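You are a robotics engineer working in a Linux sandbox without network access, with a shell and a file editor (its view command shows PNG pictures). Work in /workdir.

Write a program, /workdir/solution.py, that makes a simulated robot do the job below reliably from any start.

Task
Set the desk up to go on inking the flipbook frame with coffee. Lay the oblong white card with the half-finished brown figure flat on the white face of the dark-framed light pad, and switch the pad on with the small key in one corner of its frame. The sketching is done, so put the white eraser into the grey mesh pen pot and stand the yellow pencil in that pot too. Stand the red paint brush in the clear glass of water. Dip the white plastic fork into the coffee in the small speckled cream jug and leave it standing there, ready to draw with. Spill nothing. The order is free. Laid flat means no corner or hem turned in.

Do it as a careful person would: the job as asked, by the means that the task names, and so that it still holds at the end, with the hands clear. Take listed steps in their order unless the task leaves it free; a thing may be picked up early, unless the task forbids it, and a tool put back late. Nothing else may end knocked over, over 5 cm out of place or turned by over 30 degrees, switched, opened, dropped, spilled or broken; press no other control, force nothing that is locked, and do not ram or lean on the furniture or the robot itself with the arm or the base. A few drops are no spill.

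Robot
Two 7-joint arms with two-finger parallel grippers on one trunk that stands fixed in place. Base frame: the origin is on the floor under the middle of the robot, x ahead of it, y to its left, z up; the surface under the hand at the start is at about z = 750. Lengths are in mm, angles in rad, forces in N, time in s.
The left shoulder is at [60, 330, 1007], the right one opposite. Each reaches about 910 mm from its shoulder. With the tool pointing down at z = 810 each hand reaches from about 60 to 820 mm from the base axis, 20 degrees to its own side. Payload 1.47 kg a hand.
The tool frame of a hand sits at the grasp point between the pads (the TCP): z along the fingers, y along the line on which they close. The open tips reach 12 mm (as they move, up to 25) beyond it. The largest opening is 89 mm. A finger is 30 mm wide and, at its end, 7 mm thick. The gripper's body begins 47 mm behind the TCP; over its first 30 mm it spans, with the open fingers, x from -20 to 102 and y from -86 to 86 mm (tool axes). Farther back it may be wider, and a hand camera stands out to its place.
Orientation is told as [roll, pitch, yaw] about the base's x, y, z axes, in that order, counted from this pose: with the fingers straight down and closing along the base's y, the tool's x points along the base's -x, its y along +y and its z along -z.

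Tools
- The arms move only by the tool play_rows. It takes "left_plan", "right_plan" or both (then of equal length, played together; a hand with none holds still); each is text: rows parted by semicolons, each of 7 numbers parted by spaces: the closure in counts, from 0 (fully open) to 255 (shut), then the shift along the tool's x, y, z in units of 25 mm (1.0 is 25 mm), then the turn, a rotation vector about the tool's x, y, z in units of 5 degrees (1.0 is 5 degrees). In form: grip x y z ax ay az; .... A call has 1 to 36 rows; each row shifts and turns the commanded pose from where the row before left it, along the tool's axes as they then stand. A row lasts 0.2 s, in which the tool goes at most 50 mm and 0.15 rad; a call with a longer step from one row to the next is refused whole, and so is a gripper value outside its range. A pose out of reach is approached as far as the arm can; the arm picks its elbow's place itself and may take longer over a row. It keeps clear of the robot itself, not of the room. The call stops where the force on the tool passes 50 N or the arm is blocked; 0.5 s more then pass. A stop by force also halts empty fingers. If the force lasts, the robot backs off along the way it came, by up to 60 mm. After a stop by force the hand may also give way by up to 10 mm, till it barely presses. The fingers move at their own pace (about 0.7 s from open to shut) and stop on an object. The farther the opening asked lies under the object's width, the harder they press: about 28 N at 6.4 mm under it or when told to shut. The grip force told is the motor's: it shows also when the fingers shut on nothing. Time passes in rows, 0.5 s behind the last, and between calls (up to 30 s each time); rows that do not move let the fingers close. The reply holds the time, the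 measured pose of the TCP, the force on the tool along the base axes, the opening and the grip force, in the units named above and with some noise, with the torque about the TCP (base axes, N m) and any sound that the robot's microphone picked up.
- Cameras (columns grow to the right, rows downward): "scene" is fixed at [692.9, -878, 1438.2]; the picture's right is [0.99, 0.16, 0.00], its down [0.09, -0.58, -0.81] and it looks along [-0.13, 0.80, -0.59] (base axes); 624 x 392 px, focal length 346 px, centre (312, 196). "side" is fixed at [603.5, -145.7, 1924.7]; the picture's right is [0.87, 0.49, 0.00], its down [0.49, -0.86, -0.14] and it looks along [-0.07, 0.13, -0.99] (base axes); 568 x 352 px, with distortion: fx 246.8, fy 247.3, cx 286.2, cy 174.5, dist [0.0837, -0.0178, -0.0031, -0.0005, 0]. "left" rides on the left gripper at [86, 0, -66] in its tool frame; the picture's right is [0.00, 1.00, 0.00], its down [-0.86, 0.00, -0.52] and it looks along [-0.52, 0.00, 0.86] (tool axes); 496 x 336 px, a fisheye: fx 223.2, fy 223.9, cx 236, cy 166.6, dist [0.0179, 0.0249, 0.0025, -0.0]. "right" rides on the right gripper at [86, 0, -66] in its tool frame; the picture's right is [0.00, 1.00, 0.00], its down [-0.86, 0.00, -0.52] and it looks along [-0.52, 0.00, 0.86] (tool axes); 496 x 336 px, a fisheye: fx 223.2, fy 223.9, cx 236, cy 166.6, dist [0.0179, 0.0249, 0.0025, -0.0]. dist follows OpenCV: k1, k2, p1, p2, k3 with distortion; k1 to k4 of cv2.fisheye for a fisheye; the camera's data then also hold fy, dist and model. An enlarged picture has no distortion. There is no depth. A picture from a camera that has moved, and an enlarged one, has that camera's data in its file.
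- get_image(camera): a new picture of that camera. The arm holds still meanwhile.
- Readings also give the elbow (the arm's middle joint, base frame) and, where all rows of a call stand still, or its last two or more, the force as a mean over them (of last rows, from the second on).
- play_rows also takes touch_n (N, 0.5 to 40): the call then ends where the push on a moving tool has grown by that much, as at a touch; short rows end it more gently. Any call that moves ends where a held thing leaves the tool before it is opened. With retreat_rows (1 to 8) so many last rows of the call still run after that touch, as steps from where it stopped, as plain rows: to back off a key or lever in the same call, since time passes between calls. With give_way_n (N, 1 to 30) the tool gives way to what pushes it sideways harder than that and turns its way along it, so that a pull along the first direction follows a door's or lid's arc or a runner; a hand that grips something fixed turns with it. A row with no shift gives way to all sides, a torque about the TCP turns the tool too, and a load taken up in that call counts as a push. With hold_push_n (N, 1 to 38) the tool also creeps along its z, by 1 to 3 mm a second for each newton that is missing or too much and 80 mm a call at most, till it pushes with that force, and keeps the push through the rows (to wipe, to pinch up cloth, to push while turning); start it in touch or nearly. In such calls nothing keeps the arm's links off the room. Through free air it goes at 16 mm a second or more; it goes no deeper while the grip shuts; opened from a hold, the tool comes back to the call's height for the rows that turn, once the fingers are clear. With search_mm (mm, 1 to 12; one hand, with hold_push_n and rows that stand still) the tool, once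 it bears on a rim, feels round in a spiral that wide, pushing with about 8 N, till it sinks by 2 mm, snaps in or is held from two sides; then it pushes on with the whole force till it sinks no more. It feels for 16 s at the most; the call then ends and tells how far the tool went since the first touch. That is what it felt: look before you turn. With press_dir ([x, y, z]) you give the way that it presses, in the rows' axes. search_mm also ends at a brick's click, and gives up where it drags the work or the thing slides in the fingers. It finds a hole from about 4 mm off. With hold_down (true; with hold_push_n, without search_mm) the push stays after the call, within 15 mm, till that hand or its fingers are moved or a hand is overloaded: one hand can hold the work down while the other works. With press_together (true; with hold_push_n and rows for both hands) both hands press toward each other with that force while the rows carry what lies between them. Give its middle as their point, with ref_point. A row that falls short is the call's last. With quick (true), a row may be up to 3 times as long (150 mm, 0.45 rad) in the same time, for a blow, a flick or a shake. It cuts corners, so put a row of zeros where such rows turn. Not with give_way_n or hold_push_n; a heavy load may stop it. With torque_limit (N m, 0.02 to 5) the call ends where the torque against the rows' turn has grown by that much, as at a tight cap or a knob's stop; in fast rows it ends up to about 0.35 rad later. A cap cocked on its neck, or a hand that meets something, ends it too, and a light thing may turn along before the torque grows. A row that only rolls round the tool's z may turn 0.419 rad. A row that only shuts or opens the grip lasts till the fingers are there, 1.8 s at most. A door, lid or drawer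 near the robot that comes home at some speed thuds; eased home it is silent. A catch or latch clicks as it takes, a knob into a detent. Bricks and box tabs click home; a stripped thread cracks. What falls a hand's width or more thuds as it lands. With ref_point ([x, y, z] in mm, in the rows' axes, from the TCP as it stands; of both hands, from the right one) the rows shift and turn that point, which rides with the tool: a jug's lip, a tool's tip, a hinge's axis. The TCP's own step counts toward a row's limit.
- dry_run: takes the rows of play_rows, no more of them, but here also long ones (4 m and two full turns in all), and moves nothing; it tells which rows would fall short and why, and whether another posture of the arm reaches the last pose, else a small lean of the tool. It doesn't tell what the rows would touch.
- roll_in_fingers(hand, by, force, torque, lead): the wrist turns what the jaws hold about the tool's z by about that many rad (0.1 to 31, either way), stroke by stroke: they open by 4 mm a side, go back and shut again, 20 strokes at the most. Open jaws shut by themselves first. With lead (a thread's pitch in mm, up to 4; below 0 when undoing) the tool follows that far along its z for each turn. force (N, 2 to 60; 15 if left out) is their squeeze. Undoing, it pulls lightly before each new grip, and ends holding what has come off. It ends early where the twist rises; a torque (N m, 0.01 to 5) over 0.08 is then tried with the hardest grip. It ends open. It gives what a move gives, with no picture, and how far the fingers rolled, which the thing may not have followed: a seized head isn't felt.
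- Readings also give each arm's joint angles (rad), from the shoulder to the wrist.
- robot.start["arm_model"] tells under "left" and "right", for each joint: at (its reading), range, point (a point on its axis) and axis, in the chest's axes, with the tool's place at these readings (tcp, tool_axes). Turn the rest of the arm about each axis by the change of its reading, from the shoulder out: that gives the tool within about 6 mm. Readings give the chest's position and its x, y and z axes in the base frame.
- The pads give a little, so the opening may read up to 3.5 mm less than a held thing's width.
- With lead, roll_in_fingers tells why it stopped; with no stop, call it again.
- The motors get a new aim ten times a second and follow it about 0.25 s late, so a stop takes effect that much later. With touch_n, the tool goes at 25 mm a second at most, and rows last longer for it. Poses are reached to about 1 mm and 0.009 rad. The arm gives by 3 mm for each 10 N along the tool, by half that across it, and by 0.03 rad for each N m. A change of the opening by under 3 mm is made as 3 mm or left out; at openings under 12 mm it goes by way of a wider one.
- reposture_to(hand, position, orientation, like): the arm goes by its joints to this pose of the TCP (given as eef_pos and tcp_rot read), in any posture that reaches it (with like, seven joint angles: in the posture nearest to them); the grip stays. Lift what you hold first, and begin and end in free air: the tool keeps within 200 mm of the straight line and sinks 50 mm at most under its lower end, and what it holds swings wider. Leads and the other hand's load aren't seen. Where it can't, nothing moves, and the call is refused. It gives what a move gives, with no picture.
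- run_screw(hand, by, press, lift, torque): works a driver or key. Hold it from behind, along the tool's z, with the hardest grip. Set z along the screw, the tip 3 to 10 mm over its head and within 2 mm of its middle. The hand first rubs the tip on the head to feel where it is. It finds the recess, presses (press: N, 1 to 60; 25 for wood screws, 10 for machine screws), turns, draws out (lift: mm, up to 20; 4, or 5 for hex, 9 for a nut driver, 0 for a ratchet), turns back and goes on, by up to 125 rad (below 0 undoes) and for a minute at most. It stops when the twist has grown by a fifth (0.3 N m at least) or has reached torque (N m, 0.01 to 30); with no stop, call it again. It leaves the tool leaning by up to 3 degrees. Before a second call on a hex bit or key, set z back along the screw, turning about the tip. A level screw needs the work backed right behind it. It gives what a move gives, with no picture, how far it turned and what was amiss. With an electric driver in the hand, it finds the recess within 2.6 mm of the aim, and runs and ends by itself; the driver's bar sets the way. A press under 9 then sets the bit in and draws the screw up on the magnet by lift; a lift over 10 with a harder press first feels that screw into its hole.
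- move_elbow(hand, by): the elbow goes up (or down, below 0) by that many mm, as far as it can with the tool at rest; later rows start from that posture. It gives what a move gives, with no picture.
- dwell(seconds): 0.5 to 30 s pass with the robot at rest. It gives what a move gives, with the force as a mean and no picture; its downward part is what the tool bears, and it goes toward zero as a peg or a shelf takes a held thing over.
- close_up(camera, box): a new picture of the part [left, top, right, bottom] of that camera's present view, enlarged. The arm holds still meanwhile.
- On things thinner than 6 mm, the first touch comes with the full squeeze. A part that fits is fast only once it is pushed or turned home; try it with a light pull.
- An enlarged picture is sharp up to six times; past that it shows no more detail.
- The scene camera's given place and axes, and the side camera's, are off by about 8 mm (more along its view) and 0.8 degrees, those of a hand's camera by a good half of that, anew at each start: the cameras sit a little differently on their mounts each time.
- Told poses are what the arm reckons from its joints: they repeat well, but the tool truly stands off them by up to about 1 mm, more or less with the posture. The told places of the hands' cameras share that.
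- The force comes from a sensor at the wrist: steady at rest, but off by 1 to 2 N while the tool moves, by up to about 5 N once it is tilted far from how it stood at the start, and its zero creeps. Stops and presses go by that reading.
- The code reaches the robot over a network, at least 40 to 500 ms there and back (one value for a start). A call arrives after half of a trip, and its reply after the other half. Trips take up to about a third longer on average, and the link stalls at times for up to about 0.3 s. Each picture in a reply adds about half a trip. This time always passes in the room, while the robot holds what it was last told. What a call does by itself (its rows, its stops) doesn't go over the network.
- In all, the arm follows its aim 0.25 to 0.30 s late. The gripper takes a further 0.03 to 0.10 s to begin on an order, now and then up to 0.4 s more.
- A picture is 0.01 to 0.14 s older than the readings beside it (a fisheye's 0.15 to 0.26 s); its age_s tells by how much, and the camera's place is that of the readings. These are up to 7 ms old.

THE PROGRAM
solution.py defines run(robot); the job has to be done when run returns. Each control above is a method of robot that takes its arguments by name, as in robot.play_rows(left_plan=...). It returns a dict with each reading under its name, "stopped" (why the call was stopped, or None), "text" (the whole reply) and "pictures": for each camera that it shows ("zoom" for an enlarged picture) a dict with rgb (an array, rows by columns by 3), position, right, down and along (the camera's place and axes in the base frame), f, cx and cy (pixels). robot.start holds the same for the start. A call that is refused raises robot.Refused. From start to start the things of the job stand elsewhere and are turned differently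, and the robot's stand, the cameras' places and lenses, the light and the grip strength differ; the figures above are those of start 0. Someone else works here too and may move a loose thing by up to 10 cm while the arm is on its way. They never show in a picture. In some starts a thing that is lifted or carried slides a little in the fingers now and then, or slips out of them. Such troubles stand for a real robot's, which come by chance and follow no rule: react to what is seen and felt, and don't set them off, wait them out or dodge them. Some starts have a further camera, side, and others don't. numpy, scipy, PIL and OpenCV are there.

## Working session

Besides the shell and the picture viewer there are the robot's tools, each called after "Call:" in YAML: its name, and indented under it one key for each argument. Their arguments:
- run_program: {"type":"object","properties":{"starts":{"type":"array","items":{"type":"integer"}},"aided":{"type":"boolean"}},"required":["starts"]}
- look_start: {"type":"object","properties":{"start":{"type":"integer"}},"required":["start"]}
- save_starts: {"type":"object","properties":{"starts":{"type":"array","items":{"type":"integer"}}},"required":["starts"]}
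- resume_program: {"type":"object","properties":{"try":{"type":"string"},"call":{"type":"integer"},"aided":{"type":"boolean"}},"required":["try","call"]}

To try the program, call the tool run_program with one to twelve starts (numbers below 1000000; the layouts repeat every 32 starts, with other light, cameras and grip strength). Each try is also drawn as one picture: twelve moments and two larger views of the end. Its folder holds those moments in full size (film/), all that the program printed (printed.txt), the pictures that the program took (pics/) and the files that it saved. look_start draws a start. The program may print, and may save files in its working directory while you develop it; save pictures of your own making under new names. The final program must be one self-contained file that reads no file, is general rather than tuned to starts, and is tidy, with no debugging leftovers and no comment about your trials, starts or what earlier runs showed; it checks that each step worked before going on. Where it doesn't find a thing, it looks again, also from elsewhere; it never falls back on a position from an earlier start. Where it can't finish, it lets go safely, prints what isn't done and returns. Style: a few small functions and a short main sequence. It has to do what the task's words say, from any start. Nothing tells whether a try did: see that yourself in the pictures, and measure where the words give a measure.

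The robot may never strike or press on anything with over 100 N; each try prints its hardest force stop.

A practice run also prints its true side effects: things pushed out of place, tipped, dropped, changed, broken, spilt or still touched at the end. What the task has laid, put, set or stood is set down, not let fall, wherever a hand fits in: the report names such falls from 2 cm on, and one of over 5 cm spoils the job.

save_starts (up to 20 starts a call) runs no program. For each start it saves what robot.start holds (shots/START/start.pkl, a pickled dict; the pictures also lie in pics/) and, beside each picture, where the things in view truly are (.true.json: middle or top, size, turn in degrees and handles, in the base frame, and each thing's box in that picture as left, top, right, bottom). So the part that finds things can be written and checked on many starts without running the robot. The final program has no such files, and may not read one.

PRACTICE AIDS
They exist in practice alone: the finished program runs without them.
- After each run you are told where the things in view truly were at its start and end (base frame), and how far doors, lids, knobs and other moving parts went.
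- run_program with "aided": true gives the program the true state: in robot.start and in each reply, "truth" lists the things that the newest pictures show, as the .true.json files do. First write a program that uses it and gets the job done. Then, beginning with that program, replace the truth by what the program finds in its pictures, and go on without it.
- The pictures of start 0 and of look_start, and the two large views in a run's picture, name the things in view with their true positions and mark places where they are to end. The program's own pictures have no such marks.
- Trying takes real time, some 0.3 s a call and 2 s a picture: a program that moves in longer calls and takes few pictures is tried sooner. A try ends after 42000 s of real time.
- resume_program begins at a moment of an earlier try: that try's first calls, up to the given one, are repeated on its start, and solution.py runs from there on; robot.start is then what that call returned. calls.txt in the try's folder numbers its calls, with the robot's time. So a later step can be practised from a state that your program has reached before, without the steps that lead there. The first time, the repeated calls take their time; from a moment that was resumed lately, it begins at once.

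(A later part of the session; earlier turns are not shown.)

View /workdir/view/a.png

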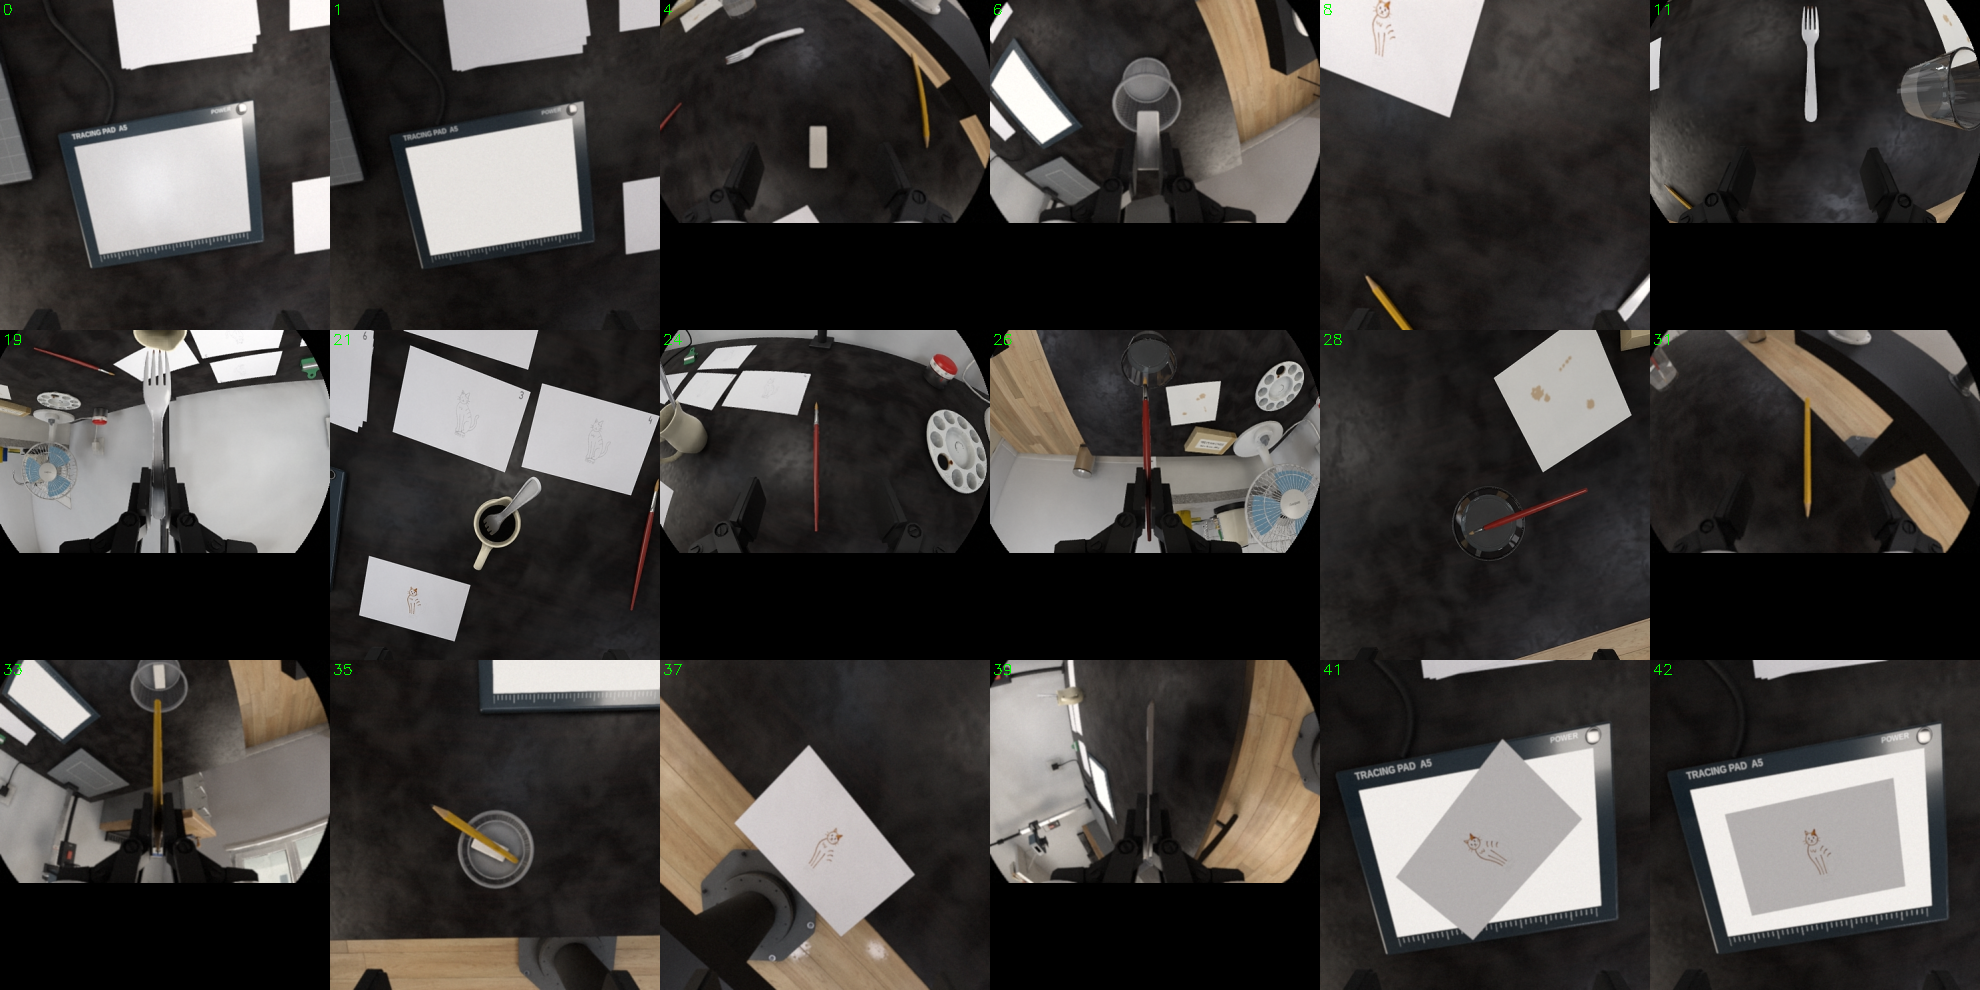

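```bash
cd /workdir; ls -la . src dev data runs | head -150; wc -l src/*.py dev/*.py; cat dev/build.sh
```

```text
.:
total 92
drwxr-xr-x 10 agent agent  4096 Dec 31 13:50 .
drwxr-xr-x 22 root  root   4096 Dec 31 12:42 ..
drwxr-xr-x  2 agent agent  4096 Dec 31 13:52 data
drwxr-xr-x  2 agent agent  4096 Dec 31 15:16 dev
drwxr-xr-x  2 agent agent  4096 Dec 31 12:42 pics
drwxr-xr-x 30 agent agent  4096 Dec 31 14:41 runs
drwxr-xr-x 22 agent agent  4096 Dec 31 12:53 shots
-rw-r--r--  1 agent agent 49203 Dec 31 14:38 solution.py
drwxr-xr-x  2 agent agent  4096 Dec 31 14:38 src
drwxr-xr-x  3 agent agent  4096 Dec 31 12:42 start0
drwxr-xr-x  2 agent agent  4096 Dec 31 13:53 view

data:
total 137100
drwxr-xr-x  2 agent agent     4096 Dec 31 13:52 .
drwxr-xr-x 10 agent agent     4096 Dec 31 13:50 ..
-rw-r--r--  1 agent agent 11694295 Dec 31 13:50 11.pkl
-rw-r--r--  1 agent agent 11702983 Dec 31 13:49 12.pkl
-rw-r--r--  1 agent agent 11696064 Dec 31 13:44 13.pkl
-rw-r--r--  1 agent agent 11704343 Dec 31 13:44 14.pkl
-rw-r--r--  1 agent agent 11694047 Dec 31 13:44 2.pkl
-rw-r--r--  1 agent agent 11694250 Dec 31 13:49 3.pkl
-rw-r--r--  1 agent agent 11692654 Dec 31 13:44 4.pkl
-rw-r--r--  1 agent agent 11693823 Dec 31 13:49 5.pkl
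-rw-r--r--  1 agent agent 11694524 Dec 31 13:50 6.pkl
-rw-r--r--  1 agent agent 11694435 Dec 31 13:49 7.pkl
-rw-r--r--  1 agent agent 11693212 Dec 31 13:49 8.pkl
-rw-r--r--  1 agent agent 11692005 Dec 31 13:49 9.pkl
-rw-r--r--  1 agent agent     4117 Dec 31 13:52 cal.pkl

dev:
total 132
drwxr-xr-x  2 agent agent  4096 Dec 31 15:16 .
drwxr-xr-x 10 agent agent  4096 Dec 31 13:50 ..
-rw-r--r--  1 agent agent  1263 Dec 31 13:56 aid.py
-rwxr-xr-x  1 agent agent   274 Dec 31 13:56 build.sh
-rw-r--r--  1 agent agent 16983 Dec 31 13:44 collect_solution.py
-rw-r--r--  1 agent agent 34759 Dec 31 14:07 keep.py
-rw-r--r--  1 agent agent  3022 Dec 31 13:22 kin.py
-rw-r--r--  1 agent agent   737 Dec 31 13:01 kin0.py
-rw-r--r--  1 agent agent  2084 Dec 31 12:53 lib0.py
-rw-r--r--  1 agent agent  2416 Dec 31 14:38 log.py
-rw-r--r--  1 agent agent   433 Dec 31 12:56 mont.py
-rw-r--r--  1 agent agent  1238 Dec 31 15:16 off.py
-rw-r--r--  1 agent agent  1133 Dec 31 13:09 ortho.py
-rw-r--r--  1 agent agent   660 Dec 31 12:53 summ.py
-rw-r--r--  1 agent agent  1014 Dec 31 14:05 t1.py
-rw-r--r--  1 agent agent  1324 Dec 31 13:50 t_cal.py
-rw-r--r--  1 agent agent   827 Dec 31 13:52 t_cal2.py
-rw-r--r--  1 agent agent  1516 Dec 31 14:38 t_plan.py
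-rw-r--r--  1 agent agent   505 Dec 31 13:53 v1.py
-rw-r--r--  1 agent agent   583 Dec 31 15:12 v2.py
-rw-r--r--  1 agent agent   718 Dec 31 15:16 v3.py

runs:
total 120
drwxr-xr-x 30 agent agent 4096 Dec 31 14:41 .
drwxr-xr-x 10 agent agent 4096 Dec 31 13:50 ..
drwxr-xr-x  4 agent agent 4096 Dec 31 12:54 002_start0
drwxr-xr-x  4 agent agent 4096 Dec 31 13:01 003_start0
drwxr-xr-x  4 agent agent 4096 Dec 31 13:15 004_start1
drwxr-xr-x  4 agent agent 4096 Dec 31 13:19 005_start4
drwxr-xr-x  4 agent agent 4096 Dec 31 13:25 006_start4
drwxr-xr-x  4 agent agent 4096 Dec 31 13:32 007_start4
drwxr-xr-x  4 agent agent 4096 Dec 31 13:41 008_start14
drwxr-xr-x  4 agent agent 4096 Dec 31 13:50 009_start13
drwxr-xr-x  4 agent agent 4096 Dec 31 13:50 009_start14
drwxr-xr-x  4 agent agent 4096 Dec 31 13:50 009_start2
drwxr-xr-x  4 agent agent 4096 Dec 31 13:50 009_start4
drwxr-xr-x  4 agent agent 4096 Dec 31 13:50 010_start11
drwxr-xr-x  4 agent agent 4096 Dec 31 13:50 010_start12
drwxr-xr-x  4 agent agent 4096 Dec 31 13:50 010_start3
drwxr-xr-x  4 agent agent 4096 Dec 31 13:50 010_start5
drwxr-xr-x  4 agent agent 4096 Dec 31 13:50 010_start6
drwxr-xr-x  4 agent agent 4096 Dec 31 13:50 010_start7
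drwxr-xr-x  4 agent agent 4096 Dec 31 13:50 010_start8
drwxr-xr-x  4 agent agent 4096 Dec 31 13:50 010_start9
drwxr-xr-x  4 agent agent 4096 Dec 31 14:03 011_start10
drwxr-xr-x  4 agent agent 4096 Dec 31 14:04 011_start7
drwxr-xr-x  4 agent agent 4096 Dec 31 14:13 012_start10
drwxr-xr-x  4 agent agent 4096 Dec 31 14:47 013_start13
drwxr-xr-x  4 agent agent 4096 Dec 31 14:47 013_start14
drwxr-xr-x  4 agent agent 4096 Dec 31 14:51 013_start15
drwxr-xr-x  4 agent agent 4096 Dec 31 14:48 013_start2
drwxr-xr-x  4 agent agent 4096 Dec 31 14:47 013_start6
drwxr-xr-x  4 agent agent 4096 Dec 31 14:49 013_start7

src:
total 72
drwxr-xr-x  2 agent agent 4096 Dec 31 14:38 .
drwxr-xr-x 10 agent agent 4096 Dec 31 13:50 ..
-rw-r--r--  1 agent agent 9102 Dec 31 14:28 10_base.py
-rw-r--r--  1 agent agent 1749 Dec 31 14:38 15_things.py
-rw-r--r--  1 agent agent 5732 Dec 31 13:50 20_view.py
-rw-r--r--  1 agent agent 6859 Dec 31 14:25 40_arm.py
-rw-r--r--  1 agent agent 4312 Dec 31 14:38 50_desk.py
-rw-r--r--  1 agent agent 8725 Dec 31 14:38 60_tools.py
-rw-r--r--  1 agent agent 8189 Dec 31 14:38 70_card.py
-rw-r--r--  1 agent agent  856 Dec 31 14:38 90_main.py
   211 src/10_base.py
    43 src/15_things.py
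   117 src/20_view.py
   152 src/40_arm.py
    91 src/50_desk.py
   168 src/60_tools.py
   166 src/70_card.py
    18 src/90_main.py
    18 dev/aid.py
   364 dev/collect_solution.py
   747 dev/keep.py
    46 dev/kin.py
    17 dev/kin0.py
    39 dev/lib0.py
    44 dev/log.py
     9 dev/mont.py
    22 dev/off.py
    21 dev/ortho.py
    11 dev/summ.py
    15 dev/t1.py
    18 dev/t_cal.py
    17 dev/t_cal2.py
    23 dev/t_plan.py
     9 dev/v1.py
     9 dev/v2.py
    15 dev/v3.py
  2410 total
#!/bin/bash
# build.sh aid|log|final
cd /workdir
case $1 in
 aid) cat src/*.py dev/log.py dev/aid.py > solution.py;;
 log) cat src/*.py dev/log.py > solution.py;;
 final) cat src/*.py > solution.py;;
esac
python -c "import solution" && wc -l solution.py; rm -rf __pycache__
```

```bash
cd /workdir; cat src/10_base.py src/15_things.py src/20_view.py
```

```text
"""Set the desk up for inking: card on the lit pad, tools into their pots.

Lengths are in mm and angles in rad; poses are 4 x 4 matrices in the base frame.
"""
from dataclasses import dataclass
from functools import lru_cache
from itertools import product

import cv2
import numpy as np
from scipy import ndimage
from scipy.optimize import least_squares
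from scipy.spatial.distance import cdist
from scipy.spatial.transform import Rotation

DEG = np.pi / 180
UP = np.array([0.0, 0.0, 1.0])
DESK_Z = 750.0


class Failed(Exception):
    """A step did not work out; it may be tried again after a new look."""


# ---------------------------------------------------------------- geometry

def heading(yaw):
    return np.array([np.cos(yaw), np.sin(yaw), 0.0])


def bearing(vector):
    return np.arctan2(vector[1], vector[0])


def wrap(angle):
    return (angle + np.pi) % (2 * np.pi) - np.pi


def on_desk(xy, height=0.0):
    return np.array([xy[0], xy[1], DESK_Z + height])


def turn(axis, angle):
    """Rotation matrices about the coordinate axis 0, 1 or 2."""
    angle = np.asarray(angle, float)
    j, k = (axis + 1) % 3, (axis + 2) % 3
    matrix = np.zeros(angle.shape + (3, 3))
    matrix[..., axis, axis] = 1
    matrix[..., j, j] = matrix[..., k, k] = np.cos(angle)
    matrix[..., k, j], matrix[..., j, k] = np.sin(angle), -np.sin(angle)
    return matrix


def axes_from(z, x):
    """Right-handed axes with the given z, and x as near to the given one as may be."""
    z = z / np.linalg.norm(z)
    y = np.cross(z, x)
    y /= np.linalg.norm(y)
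    return np.stack([np.cross(y, z), y, z], axis=1)


def leaning(yaw, tilt):
    """Tool axes with the fingers tilted from straight down toward a heading, x on that side."""
    ahead = heading(yaw)
    return axes_from(ahead * np.sin(tilt) - UP * np.cos(tilt), ahead * np.cos(tilt) + UP * np.sin(tilt))


def pose_of(axes, place, point=(0, 0, 0)):
    """The pose with these axes that has its own `point` at `place`."""
    pose = np.eye(4)
    pose[:3, :3] = axes
    pose[:3, 3] = place - axes @ point
    return pose


def flat_pose(place, yaw):
    return pose_of(turn(2, yaw), on_desk(place))


def shifted(pose, shift):
    return pose_of(pose[:3, :3], pose[:3, 3] + shift)


def apply(pose, points):
    return np.asarray(points) @ pose[:3, :3].T + pose[:3, 3]


def steps_between(start, end, step, angle_step=0.12):
    """Evenly spaced poses that lead from start (left out) to end."""
    shift = end[:3, 3] - start[:3, 3]
    spin = Rotation.from_matrix(start[:3, :3].T @ end[:3, :3]).as_rotvec()
    count = int(max(np.linalg.norm(shift) / step, np.linalg.norm(spin) / angle_step)) + 1
    return [pose_of(start[:3, :3] @ Rotation.from_rotvec(spin * s).as_matrix(), start[:3, 3] + shift * s)
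            for s in np.arange(1, count + 1) / count]


def filled_in(way, step, angle_step=0.12):
    return list(way[:1]) + [pose for a, b in zip(way, way[1:]) for pose in steps_between(a, b, step, angle_step)]


# ---------------------------------------------------------------- arm model

SHOULDER = {"left": np.array([60.0, 330.0, 1007.0]), "right": np.array([60.0, -330.0, 1007.0])}
JOINT_SIGN = {"left": np.array([-1, 1, -1, 1, -1, 1, -1]), "right": np.ones(7)}
JOINT_LOW = np.array([-3.054, -2.024, -3.054, -0.052, -3.054, -1.658, -3.054])
JOINT_HIGH = np.array([3.054, 2.059, 3.054, 3.159, 3.054, 3.106, 3.054])
UPPER_ARM = np.array([52.5, 0.0, 293.0])
FOREARM = np.array([-77.5, 0.0, 342.5])
WRIST_TO_TCP = np.array([-76.0, 0.0, 246.8])
ELBOW_STRAIGHT = 0.39984
FULL_OPENING = 89.0
FINGER_REACH = 25.0
FINGER_HALF_WIDTH = 15.0
CAMERA_IN_TOOL = pose_of(axes_from(np.array([-0.517, 0, 0.856]), [0, 1, 0]), np.array([86.0, 0, -66.0]))
ROBOT_FRONT = 170.0
ROBOT_POSTS = ((60, 330, 70, 0, 1070), (60, -330, 70, 0, 1070), (-100, 0, 45, 0, 2000))  # x, y, radius, foot, top
HEADROOM = ([300, 320, 530, 560], [1520, 1330, 1330, 1220])  # the height under the lamps, by depth into the desk


def forward(side, joints):
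    """Elbow, start of the forearm's tube, wrist, TCP and tool axes for an array of postures."""
    q = np.moveaxis(joints * JOINT_SIGN[side], -1, 0)
    upper = turn(2, q[0]) @ turn(1, q[1]) @ turn(2, q[2])
    fore = upper @ turn(1, q[3])
    hand = fore @ turn(2, q[4]) @ turn(1, q[5])
    elbow = SHOULDER[side] + upper @ UPPER_ARM
    wrist = elbow + fore @ FOREARM
    return elbow, wrist - 290 * fore[..., 2], wrist, wrist + hand @ WRIST_TO_TCP, hand @ turn(2, q[6] + np.pi)


def inverse(side, pose):
    """The postures that reach a pose, solved in closed form for a sweep of the last joint."""
    q7 = np.linspace(-2.95, 2.95, 200)
    hand = pose[:3, :3] @ turn(2, -q7 - np.pi)
    span = pose[:3, 3] - hand @ WRIST_TO_TCP - SHOULDER[side]
    a, b = np.linalg.norm(UPPER_ARM), np.linalg.norm(FOREARM)
    if np.linalg.norm(span, axis=1).min() > a + b:
        return np.zeros((0, 7))
    found = []
    with np.errstate(invalid="ignore"):
        q4 = ELBOW_STRAIGHT + np.arccos(((span ** 2).sum(1) - a * a - b * b) / (2 * a * b))
        along_fore = (turn(1, -q4) @ UPPER_ARM + FOREARM)[:, 2]
        x, y, z = np.einsum("nji,nj->in", hand, span)
        for wrist_flip, flip in product((1, -1), repeat=2):
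            q6 = wrist_flip * np.arccos(along_fore / np.hypot(x, z)) - np.arctan2(x, z)
            q5 = np.pi - np.arctan2(y, x * np.cos(q6) + z * np.sin(q6))
            upper = hand @ turn(1, -q6) @ turn(2, -q5) @ turn(1, -q4)
            q1 = np.arctan2(flip * upper[:, 1, 2], flip * upper[:, 0, 2])
            q3 = np.arctan2(flip * upper[:, 2, 1], -flip * upper[:, 2, 0])
            found.append(np.stack([q1, flip * np.arccos(upper[:, 2, 2]), q3, q4, wrap(q5), wrap(q6), q7], 1))
    joints = np.concatenate(found) * JOINT_SIGN[side]
    inside = ((joints > JOINT_LOW + 0.1) & (joints < JOINT_HIGH - 0.1)).all(1)
    return joints[inside & (joints[:, 3] > ELBOW_STRAIGHT + 0.3)]


def strain(side, joints):
    """How awkward postures are: near a joint's end, stretched out, twisted, or low at elbow or wrist."""
    margin = np.minimum(joints - JOINT_LOW, JOINT_HIGH - joints)
    elbow, _, wrist = (point - SHOULDER[side] for point in forward(side, joints)[:3])
    sideways = np.cross(UP, wrist)
    swivel = np.arctan2((elbow * sideways).sum(1) * np.linalg.norm(wrist, axis=1),
                        (elbow * np.cross(wrist, sideways)).sum(1))
    return (3 * np.maximum(0.35 - margin, 0).sum(1) + 3 * np.maximum(ELBOW_STRAIGHT + 0.6 - joints[:, 3], 0)
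            + swivel ** 2 + np.maximum(np.abs(joints[:, 2]) - 1.5, 0) + np.maximum(-50 - wrist[:, 2], 0) / 50)


def hand_balls(opening):
    """Balls (x, y, z, radius) in the tool frame that cover the hand, but for its fingertips."""
    finger, link = opening / 2 + 5, 40 + 0.42 * opening
    pairs = [(0, finger, 0, 14), (0, finger, -22, 14), (0, link, -48, 13), (0, 26, -75, 30), (0, 20, -120, 38)]
    single = [(-36, 0, -78, 18), (-36, 0, -105, 18), (88, 0, -70, 24), (58, 0, -98, 16),
              (0, 0, -160, 48), (0, 0, -205, 48), (0, 0, -247, 52)]
    return np.array(pairs + [(x, -y, z, r) for x, y, z, r in pairs] + single, float)


def arm_balls(side, joints, tool_balls):
    """Centres (posture, ball, xyz) and radii of balls that cover the arm and the given tool balls."""
    elbow, tube, wrist, tcp, axes = forward(side, joints)
    links = [(elbow + SHOULDER[side]) / 2, elbow] + [tube + s * (wrist - tube) for s in np.linspace(0, 1, 5)]
    tool = tcp[:, None] + tool_balls[:, :3] @ axes.transpose(0, 2, 1)
    return (np.concatenate([np.stack(links, 1), tool], 1),
            np.concatenate([[75, 80, 62, 62, 70, 82, 88], tool_balls[:, 3]]))


def clearance(side, joints, tool_balls, edge, posts, other=None):
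    """The least gap, for each posture, to the desk, the lamps, upright posts and the other arm."""
    centres, radii = arm_balls(side, joints, tool_balls)
    x, y, z = np.moveaxis(centres, -1, 0)
    gap = np.minimum(z - DESK_Z + 12, np.interp(x + radii - edge, *HEADROOM) - z + 20)
    for post_x, post_y, radius, foot, top in ROBOT_POSTS + posts:
        beside, above = np.hypot(x - post_x, y - post_y) - radius, np.maximum(z - top, foot - z)
        gap = np.minimum(gap, np.hypot(np.maximum(beside, 0), np.maximum(above, 0))
                         + np.minimum(np.maximum(beside, above), 0))
    gap[:, 0] = np.inf  # the upper arm joins its own post
    if other:
        others, sizes = arm_balls(other.side, other.joints[None], hand_balls(FULL_OPENING))
        apart = cdist(centres.reshape(-1, 3), others[0]) - sizes
        gap = np.minimum(gap, apart.min(1).reshape(gap.shape))
    return (gap - radii).min(1)


@lru_cache(maxsize=2000)
def free_postures(side, pose_numbers, opening, edge, posts):
    """The postures that reach a pose and touch nothing, and what each costs."""
    joints = inverse(side, np.reshape(pose_numbers, (4, 4)))
    cost = strain(side, joints)
    joints, cost = joints[cost < 4], cost[cost < 4]
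    room = clearance(side, joints, hand_balls(opening), edge, posts)
    return joints[room > 5], (cost + np.maximum(22 - room, 0) / 10)[room > 5]


# ---------------------------------------------------------------- the things of the job

@dataclass(frozen=True)
class Thing:
    """A thing's own frame lies on the desk under its middle, with x toward its tip."""
    name: str
    length: float
    width: float
    height: float
    grip_at: float = 0.0  # along x
    grip_width: float = 0.0
    either_end: bool = False
    mouth: float = 0.0  # a vessel's inner radius
    floor: float = 0.0

    @property
    def outline(self):
        share = np.array([(x, y, 0) for x, y in product(np.linspace(-0.5, 0.5, 9), repeat=2)])
        return share[np.abs(share).max(1) == 0.5] * [self.length, self.width, 0]

    def distance_to(self, points):
        """How far points, given in the thing's frame, lie outside its footprint."""
        if self.mouth:
            return np.hypot(points[..., 0], points[..., 1]) - self.length / 2
        return (np.abs(points[..., :2]) - [self.length / 2, self.width / 2]).max(-1)


ERASER = Thing("eraser", 50, 20, 11, grip_at=-14, grip_width=20, either_end=True)
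PENCIL = Thing("pencil", 175, 7.5, 7, grip_at=-54, grip_width=7.5, either_end=True)
BRUSH = Thing("brush", 185, 7, 7, grip_at=-44, grip_width=6.5)
FORK = Thing("fork", 152, 22, 12, grip_at=-48, grip_width=11)
POT = Thing("pen pot", 80, 80, 98, mouth=37, floor=4)
GLASS = Thing("glass", 79, 79, 92, mouth=36, floor=12)
JUG = Thing("jug", 120, 60, 80, mouth=22, floor=6)
CARD = Thing("card", 152, 96, 0.4, either_end=True)
PAD = Thing("light pad", 240, 170, 9)
FACE = Thing("face of the pad", 200, 136, 9)
VESSELS = (POT, GLASS, JUG)
THINGS = (PAD, CARD, *VESSELS, ERASER, PENCIL, FORK, BRUSH)
HOME = {ERASER: POT, PENCIL: POT, FORK: JUG, BRUSH: GLASS}
KEY_ON_PAD = np.array([103.0, 78.0, 10.0])


# ---------------------------------------------------------------- pictures

class Grid:
    """A raster over the desk: rows run along x, columns along y."""

    def __init__(self, low, high, cell):
        self.low, self.cell = np.array(low[:2], float), cell
        self.x, self.y = np.meshgrid(np.arange(low[0], high[0], cell), np.arange(low[1], high[1], cell),
                                     indexing="ij")

    @classmethod
    def around(cls, centre, reach, cell):
        return cls(centre[:2] - reach, centre[:2] + reach, cell)

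    def points(self, height):
        return np.stack([self.x, self.y, np.full(self.x.shape, DESK_Z + height)], -1)

    def place(self, index):
        return on_desk(self.low + np.asarray(index) * self.cell)


class View:
    """A picture from a hand camera, with the camera's corrected pose."""

    def __init__(self, picture, arm):
        self.picture, self.arm, self.opening = picture, arm, float(arm.read("grip_width"))
        axes = np.stack([picture[name] for name in ("right", "down", "along")], 1)
        self.told_pose = pose_of(axes, np.array(picture["position"]))
        self.rgb = np.asarray(picture["rgb"], np.float32)

    @property
    def pose(self):
        return self.told_pose @ self.arm.camera_error

    def pixels(self, points):
        """Pixel places of points in the base frame; those outside the lens's field lie off the picture."""
        lens = self.picture
        local = apply(np.linalg.inv(self.pose), points)
        off_axis = np.linalg.norm(local[..., :2], axis=-1) + 1e-9
        angle = np.arctan2(off_axis, local[..., 2])
        if lens.get("model") == "fisheye":
            radius = angle * np.polyval([*lens["dist"][::-1], 1], angle ** 2)
        else:
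            radius = np.tan(angle)
        radius = np.where(angle < 1.1, radius, 3.0)
        focal = np.array([lens["f"], lens.get("fy", lens["f"])])
        return local[..., :2] * (radius / off_axis)[..., None] * focal + [lens["cx"], lens["cy"]]

    def unblocked(self):
        """Mask of the pixels that the camera's own hand leaves free."""
        mask = np.ones(self.rgb.shape[:2], np.uint8)
        tool, half = self.told_pose @ np.linalg.inv(CAMERA_IN_TOOL), self.opening / 2
        reach = FINGER_REACH - 13 * (self.opening / FULL_OPENING) ** 3
        boxes = [((-18, 18), (half - 2, half + 13), (-35, reach + 3)),
                 ((-18, 18), (half - 10, half + 26), (-50, reach - 38)),
                 ((-18, 18), (half, half + 50), (-55, -38)), ((0, 27), (0, 62), (-55, -44))]
        for box, side in product(boxes, (1, -1)):
            corners = np.array(list(product(*(np.linspace(*span, 6) for span in box)))) * [1, side, 1]
            cv2.fillConvexPoly(mask, cv2.convexHull(self.pixels(apply(tool, corners)).astype(np.int32)), 0)
        return mask

    def sample(self, points):
        """Colours seen at a raster of points, and the mask of the points that are in sight."""
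        where = self.pixels(points).astype(np.float32)
        colours = cv2.remap(self.rgb, where, None, cv2.INTER_LINEAR, borderMode=cv2.BORDER_REPLICATE)
        return colours, cv2.remap(self.unblocked(), where, None, cv2.INTER_NEAREST) > 0


def matched_corners(first, second, grid):
    """Places on the desk's plane of the same corners as two views see them."""
    images, usable = [], True
    for view in (first, second):
        colours, seen = view.sample(grid.points(0))
        grey = colours.mean(2)
        dark, bright = np.percentile(grey[seen], [25, 97])
        images.append((255 * np.clip((grey - dark) / (0.8 * (bright - dark)), 0, 1)).astype(np.uint8))
        near = np.linalg.norm(grid.points(0) - view.pose[:3, 3], axis=2) < 680
        usable = usable & near & ndimage.minimum_filter(seen, 25)
    here = cv2.goodFeaturesToTrack(images[0], 60, 0.1, 12, mask=usable.astype(np.uint8), blockSize=7)
    if here is None:
        return np.zeros((2, 0, 3))
    there, found, misfit = cv2.calcOpticalFlowPyrLK(*images, here, None, winSize=(21, 21), maxLevel=2)
    good = (found[:, 0] > 0) & (misfit[:, 0] < 14)
    return np.array([[grid.place(p[0, ::-1]) for p in places[good]] for places in (here, there)]).reshape(2, -1, 3)


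def mount_error(views, grid):
    """How a hand camera sits off its told pose: the offset that makes its views of the desk agree."""
    poses, rays = [], []
    for first, second in product(views, repeat=2):
        if first is not second:
            for pair in zip(*matched_corners(first, second, grid)):
                poses.append([first.told_pose, second.told_pose])
                rays.append([apply(np.linalg.inv(view.pose), place) for view, place in zip((first, second), pair)])
    if len(rays) < 30:
        return views[0].arm.camera_error
    poses, rays = np.array(poses), np.array(rays)

    def offset(values):
        return pose_of(Rotation.from_rotvec(values[3:] * 0.3 * DEG).as_matrix(), values[:3] * 3)

    def misfit(values, on_plane):
        cameras = poses @ offset(values)
        slope = np.einsum("pvij,pvj->pvi", cameras[..., :3, :3], rays)
        slope = slope[..., :2] / slope[..., 2:]
        hits = cameras[..., :2, 3] + slope * (DESK_Z - cameras[..., 2:3, 3])
        apart, parallax = hits[:, 0] - hits[:, 1], slope[:, 0] - slope[:, 1]
        parallax /= np.linalg.norm(parallax, axis=1, keepdims=True)
        across = apart[:, 0] * parallax[:, 1] - apart[:, 1] * parallax[:, 0]
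        return np.concatenate([across, on_plane * (apart * parallax).sum(1), np.tile(values / 5, 25)])

    values = np.zeros(6)
    for on_plane, scale in ((0.2, 3.0), (1.0, 0.7)):
        values = least_squares(misfit, values, args=(on_plane,), loss="cauchy", f_scale=scale).x
    return offset(values)
```

```bash
cd /workdir; cat src/40_arm.py src/50_desk.py
```

```text
# ---------------------------------------------------------------- moving an arm

@dataclass(eq=False)
class Option:
    """One way for the tool to do something, as poses with straight moves between them."""
    penalty: float
    way: list
    detail: object = None


class Arm:
    """One arm with its gripper and camera. `desk` knows what stands in its way."""

    def __init__(self, desk, side):
        self.desk, self.side = desk, side
        self.opening = FULL_OPENING
        self.load = []
        self.camera_error = np.eye(4)
        self.aim = self.pose

    def read(self, name):
        return np.array(self.desk.readings[f"{self.side}_{name}"], float)

    @property
    def pose(self):
        axes = Rotation.from_euler("xyz", self.read("tcp_rot")).as_matrix() @ turn(1, np.pi)
        return pose_of(axes, self.read("eef_pos"))

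    @property
    def joints(self):
        return self.read("joint angles")

    @property
    def other(self):
        return next(arm for arm in self.desk.arms if arm is not self)

    def posture_for(self, way, opening):
        """(cost, joints): the best posture at the start of a way from which the tool can follow it, or None."""
        posts = self.desk.posts()

        def postures(pose):
            return free_postures(self.side, tuple(pose.flat), opening, self.desk.edge, posts)

        if not all(len(postures(pose)[0]) for pose in way):
            return None
        first, cost = postures(way[0])
        joints = first
        for pose in filled_in(way, 70, 0.3)[1:]:
            ahead, cost_ahead = postures(pose)
            jump = cdist(joints, ahead)
            smooth = jump.min(1, initial=np.inf) < 0.65
            if not smooth.any():
                return None
            nearest = jump.argmin(1)[smooth]
            first, joints, cost = first[smooth], ahead[nearest], np.maximum(cost[smooth], cost_ahead[nearest])
            cost = cost + 0.5 * jump.min(1)[smooth] ** 2
        best = np.argmin(cost + 0.05 * np.abs(first - self.joints).sum(1))
        return cost[best], first[best]

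    def route_to(self, goal):
        """Postures to pass, with straight moves of the joints between them, to get to `goal`."""
        start, rng = self.joints, np.random.default_rng(0)
        balls = np.vstack([hand_balls(self.opening), (0, 0, 15, 20), *self.load])
        around = balls, self.desk.edge, self.desk.posts(), self.other
        ends = clearance(self.side, np.array([start, goal]), *around)
        share = np.linspace(0, 1, 16)[:, None, None]
        for spread, count in ((0, 1), (0.25, 60), (0.5, 120), (0.8, 200), (1.2, 300)):
            noise = rng.normal(0, spread, (1, count, 7)) + rng.normal(0, spread / 2, (2, count, 7))
            vias = start + np.array([0.25, 0.75])[:, None, None] * (goal - start) + noise
            stops = [start + 0 * vias[0], *np.clip(vias, JOINT_LOW + 0.15, JOINT_HIGH - 0.15), goal + 0 * vias[0]]
            path = np.concatenate([a + share * (b - a) for a, b in zip(stops, stops[1:])])
            room = clearance(self.side, path.reshape(-1, 7), *around).reshape(-1, count)
            wanted = [end - 3 + 60 * np.abs(path - q)[..., :6].max(2) for end, q in zip(ends, (start, goal))]
            good = (room > np.minimum(np.minimum(*wanted), 35)).all(0) & (path[..., 3].min(0) > ELBOW_STRAIGHT + 0.1)
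            if good.any():
                length = np.linalg.norm(np.diff(path, axis=0), axis=2).sum(0)
                best = np.where(good, length, np.inf).argmin()
                return [stop[best] for stop in stops[1:]] if spread else [goal]
        raise Failed(f"the {self.side} arm has no free way")

    def reposture(self, goal, splits=2):
        """Move by the joints; a stretch that the robot refuses is halved."""
        *_, tcp, axes = forward(self.side, goal)
        angles = Rotation.from_matrix(axes @ turn(1, np.pi)).as_euler("xyz")
        try:
            reply = self.desk.call("reposture_to", hand=self.side, position=tcp.tolist(),
                                   orientation=angles.tolist(), like=goal.tolist())
        except Failed:
            if not splits:
                raise
            self.reposture((self.joints + goal) / 2, splits - 1)
            self.reposture(goal, splits - 1)
            return
        self.aim = self.pose
        if reply["stopped"]:
            raise Failed(reply["stopped"])

    def travel(self, goal):
        """Go to a posture through free air, with the other arm out of the way."""
        self.other.park()
        for stop in self.route_to(goal):
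            self.reposture(stop)

    def park(self):
        """Fold the arm up beside the robot, off the desk."""
        goal = np.array([-0.6, -0.6, 0, 2.2, 0, 1.3, self.joints[6]])
        if np.abs(goal - self.joints).max() > 0.3:
            for stop in self.route_to(goal):
                self.reposture(stop)

    def rows(self, way, step, angle_step=0.12):
        grip = round(255 * (1 - self.opening / FULL_OPENING))
        way, rows = filled_in([self.aim, *way], step, angle_step), []
        for before, after in zip(way, way[1:]):
            change = np.linalg.inv(before) @ after
            spin = Rotation.from_matrix(change[:3, :3]).as_rotvec() / (5 * DEG)
            rows.append(" ".join([str(grip)] + [f"{v:.4f}" for v in (*change[:3, 3] / 25, *spin)]))
        return rows

    def can_follow(self, way):
        plan = {f"{self.side}_plan": ";".join(self.rows(way, 100, 0.5)[:36])}
        return "every row is in reach" in self.desk.call("dry_run", **plan)["text"]

    def move(self, *way, step=25.0, opening=None, **options):
        """Move straight through the poses, `step` mm a row. Tells whether a touch ended the move."""
        self.opening = self.opening if opening is None else opening
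        way = way or [self.aim]
        rows = self.rows(way, step)
        for first in range(0, len(rows), 36):
            plan = {f"{self.side}_plan": ";".join(rows[first:first + 36])}
            stopped = self.desk.call("play_rows", **plan, **options)["stopped"]
            if stopped:
                self.aim = self.pose
                if "as much as was asked" not in stopped:
                    raise Failed(stopped)
                return True
        self.aim = way[-1]
        if np.linalg.norm(self.pose[:3, 3] - self.aim[:3, 3]) > 10:
            self.aim = self.pose
            raise Failed(f"the {self.side} hand fell short of its aim")
        return False

    def settle(self, depth):
        """Edge down by at most `depth` until the tool bears lightly on something."""
        self.desk.call("dwell", seconds=0.5)
        free = self.read("wrist_force")[2]
        for pose in steps_between(self.aim, shifted(self.aim, -depth * UP), 0.8):
            self.move(pose)
            if self.read("wrist_force")[2] > free + 1.2:
                return


# ---------------------------------------------------------------- the desk as the robot knows it

SURVEY = [(400, 60, -60), (600, 40, -30), (600, 380, 10), (400, 430, 80)]  # x, y and heading of the left camera


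class Desk:
    """The robot, and where it last saw each thing."""

    def __init__(self, robot):
        self.robot, self.readings = robot, dict(robot.start)
        self.arms = [Arm(self, "left"), Arm(self, "right")]
        self.places, self.stowed, self.edge = {}, set(), ROBOT_FRONT

    def call(self, name, **arguments):
        try:
            reply = getattr(self.robot, name)(**arguments)
        except self.robot.Refused as refusal:
            raise Failed(str(refusal)) from refusal
        self.readings.update(reply)
        return reply

    def posts(self):
        """Upright cylinders (x, y, radius, foot, top) that the arms keep out of."""
        posts = set()
        for thing, vessel in HOME.items():
            if vessel in self.places:
                x, y = self.places[vessel][:2, 3]
                posts.add((x, y, vessel.length / 2 + 2, 0, DESK_Z + vessel.height))
                if thing in self.stowed:
                    posts.add((x, y, 0.45 * thing.length, DESK_Z + vessel.height + 15, DESK_Z + 0.92 * thing.length))
        if PAD in self.places:
            x, y = self.places[PAD][:2, 3]
            posts |= {(x + 225, y + 280, 110, 0, 1500), (x + 230, y - 980, 135, 0, 1160)}  # copy stand and fan
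        return tuple(posts)

    def plan(self, options, opening, arms=None):
        """(arm, first posture, option) for the cheapest option that an arm can follow, or None."""
        least, best = np.inf, None
        for option, arm in product(sorted(options, key=lambda option: option.penalty), arms or self.arms):
            if least < option.penalty + 0.5:
                break
            found = arm.posture_for(option.way, opening)
            if found and found[0] + option.penalty < least:
                least, best = found[0] + option.penalty, (arm, found[1], option)
        return best

    def approach(self, options, opening, arms=None):
        """Bring an arm to the start of the best option that the robot confirms; gives arm and option."""
        for _ in range(4):
            found = self.plan(options, opening, arms)
            if not found:
                break
            arm, joints, option = found
            arm.travel(joints)
            if len(option.way) == 1 or arm.can_follow(option.way):
                return arm, option
            options.remove(option)
        raise Failed("no arm can get there")

    def look(self, arm, box=None):
        """A picture from a hand's camera once it is at rest, enlarged if a box is given."""
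        self.call("dwell", seconds=0.5)
        if box:
            return View(self.call("close_up", camera=arm.side, box=box)["pictures"]["zoom"], arm)
        return View(self.call("get_image", camera=arm.side)["pictures"][arm.side], arm)

    def look_at(self, target, distance=260):
        """A close view down at a point, past the fingers."""
        sight = np.linalg.inv(pose_of(turn(1, -17 * DEG), CAMERA_IN_TOOL[:3, 3]))
        outward = bearing(target - SHOULDER["left" if target[1] > 0 else "right"])
        options = [Option(3 * slant, [pose_of(leaning(outward, slant) @ turn(2, roll), target, (0, 0, distance)) @ sight])
                   for slant, roll in product(np.arange(4) * 15 * DEG, np.arange(8) * 45 * DEG)]
        return self.look(self.approach(options, FULL_OPENING)[0], [124, 0, 348, 224])

    def survey(self):
        pass

    def locate(self, thing):
        view = self.look_at(on_desk(self.places[thing][:, 3], thing.height), 330 if thing is PAD else 250)
        found = find(thing, [view], self.places[thing])
        self.places[thing] = found
        return found

    def gaps(self, thing, places, others):
        """For each of some places of a thing, its gap to the nearest of the other things."""
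        points = np.array([apply(place, thing.outline) for place in places])
        return np.min([np.full(len(places), np.inf)]
                      + [other.distance_to(apply(np.linalg.inv(self.places[other]), points)).min(1)
                         for other in ({*others} & {*self.places}) - {thing, *self.stowed}], axis=0)
```

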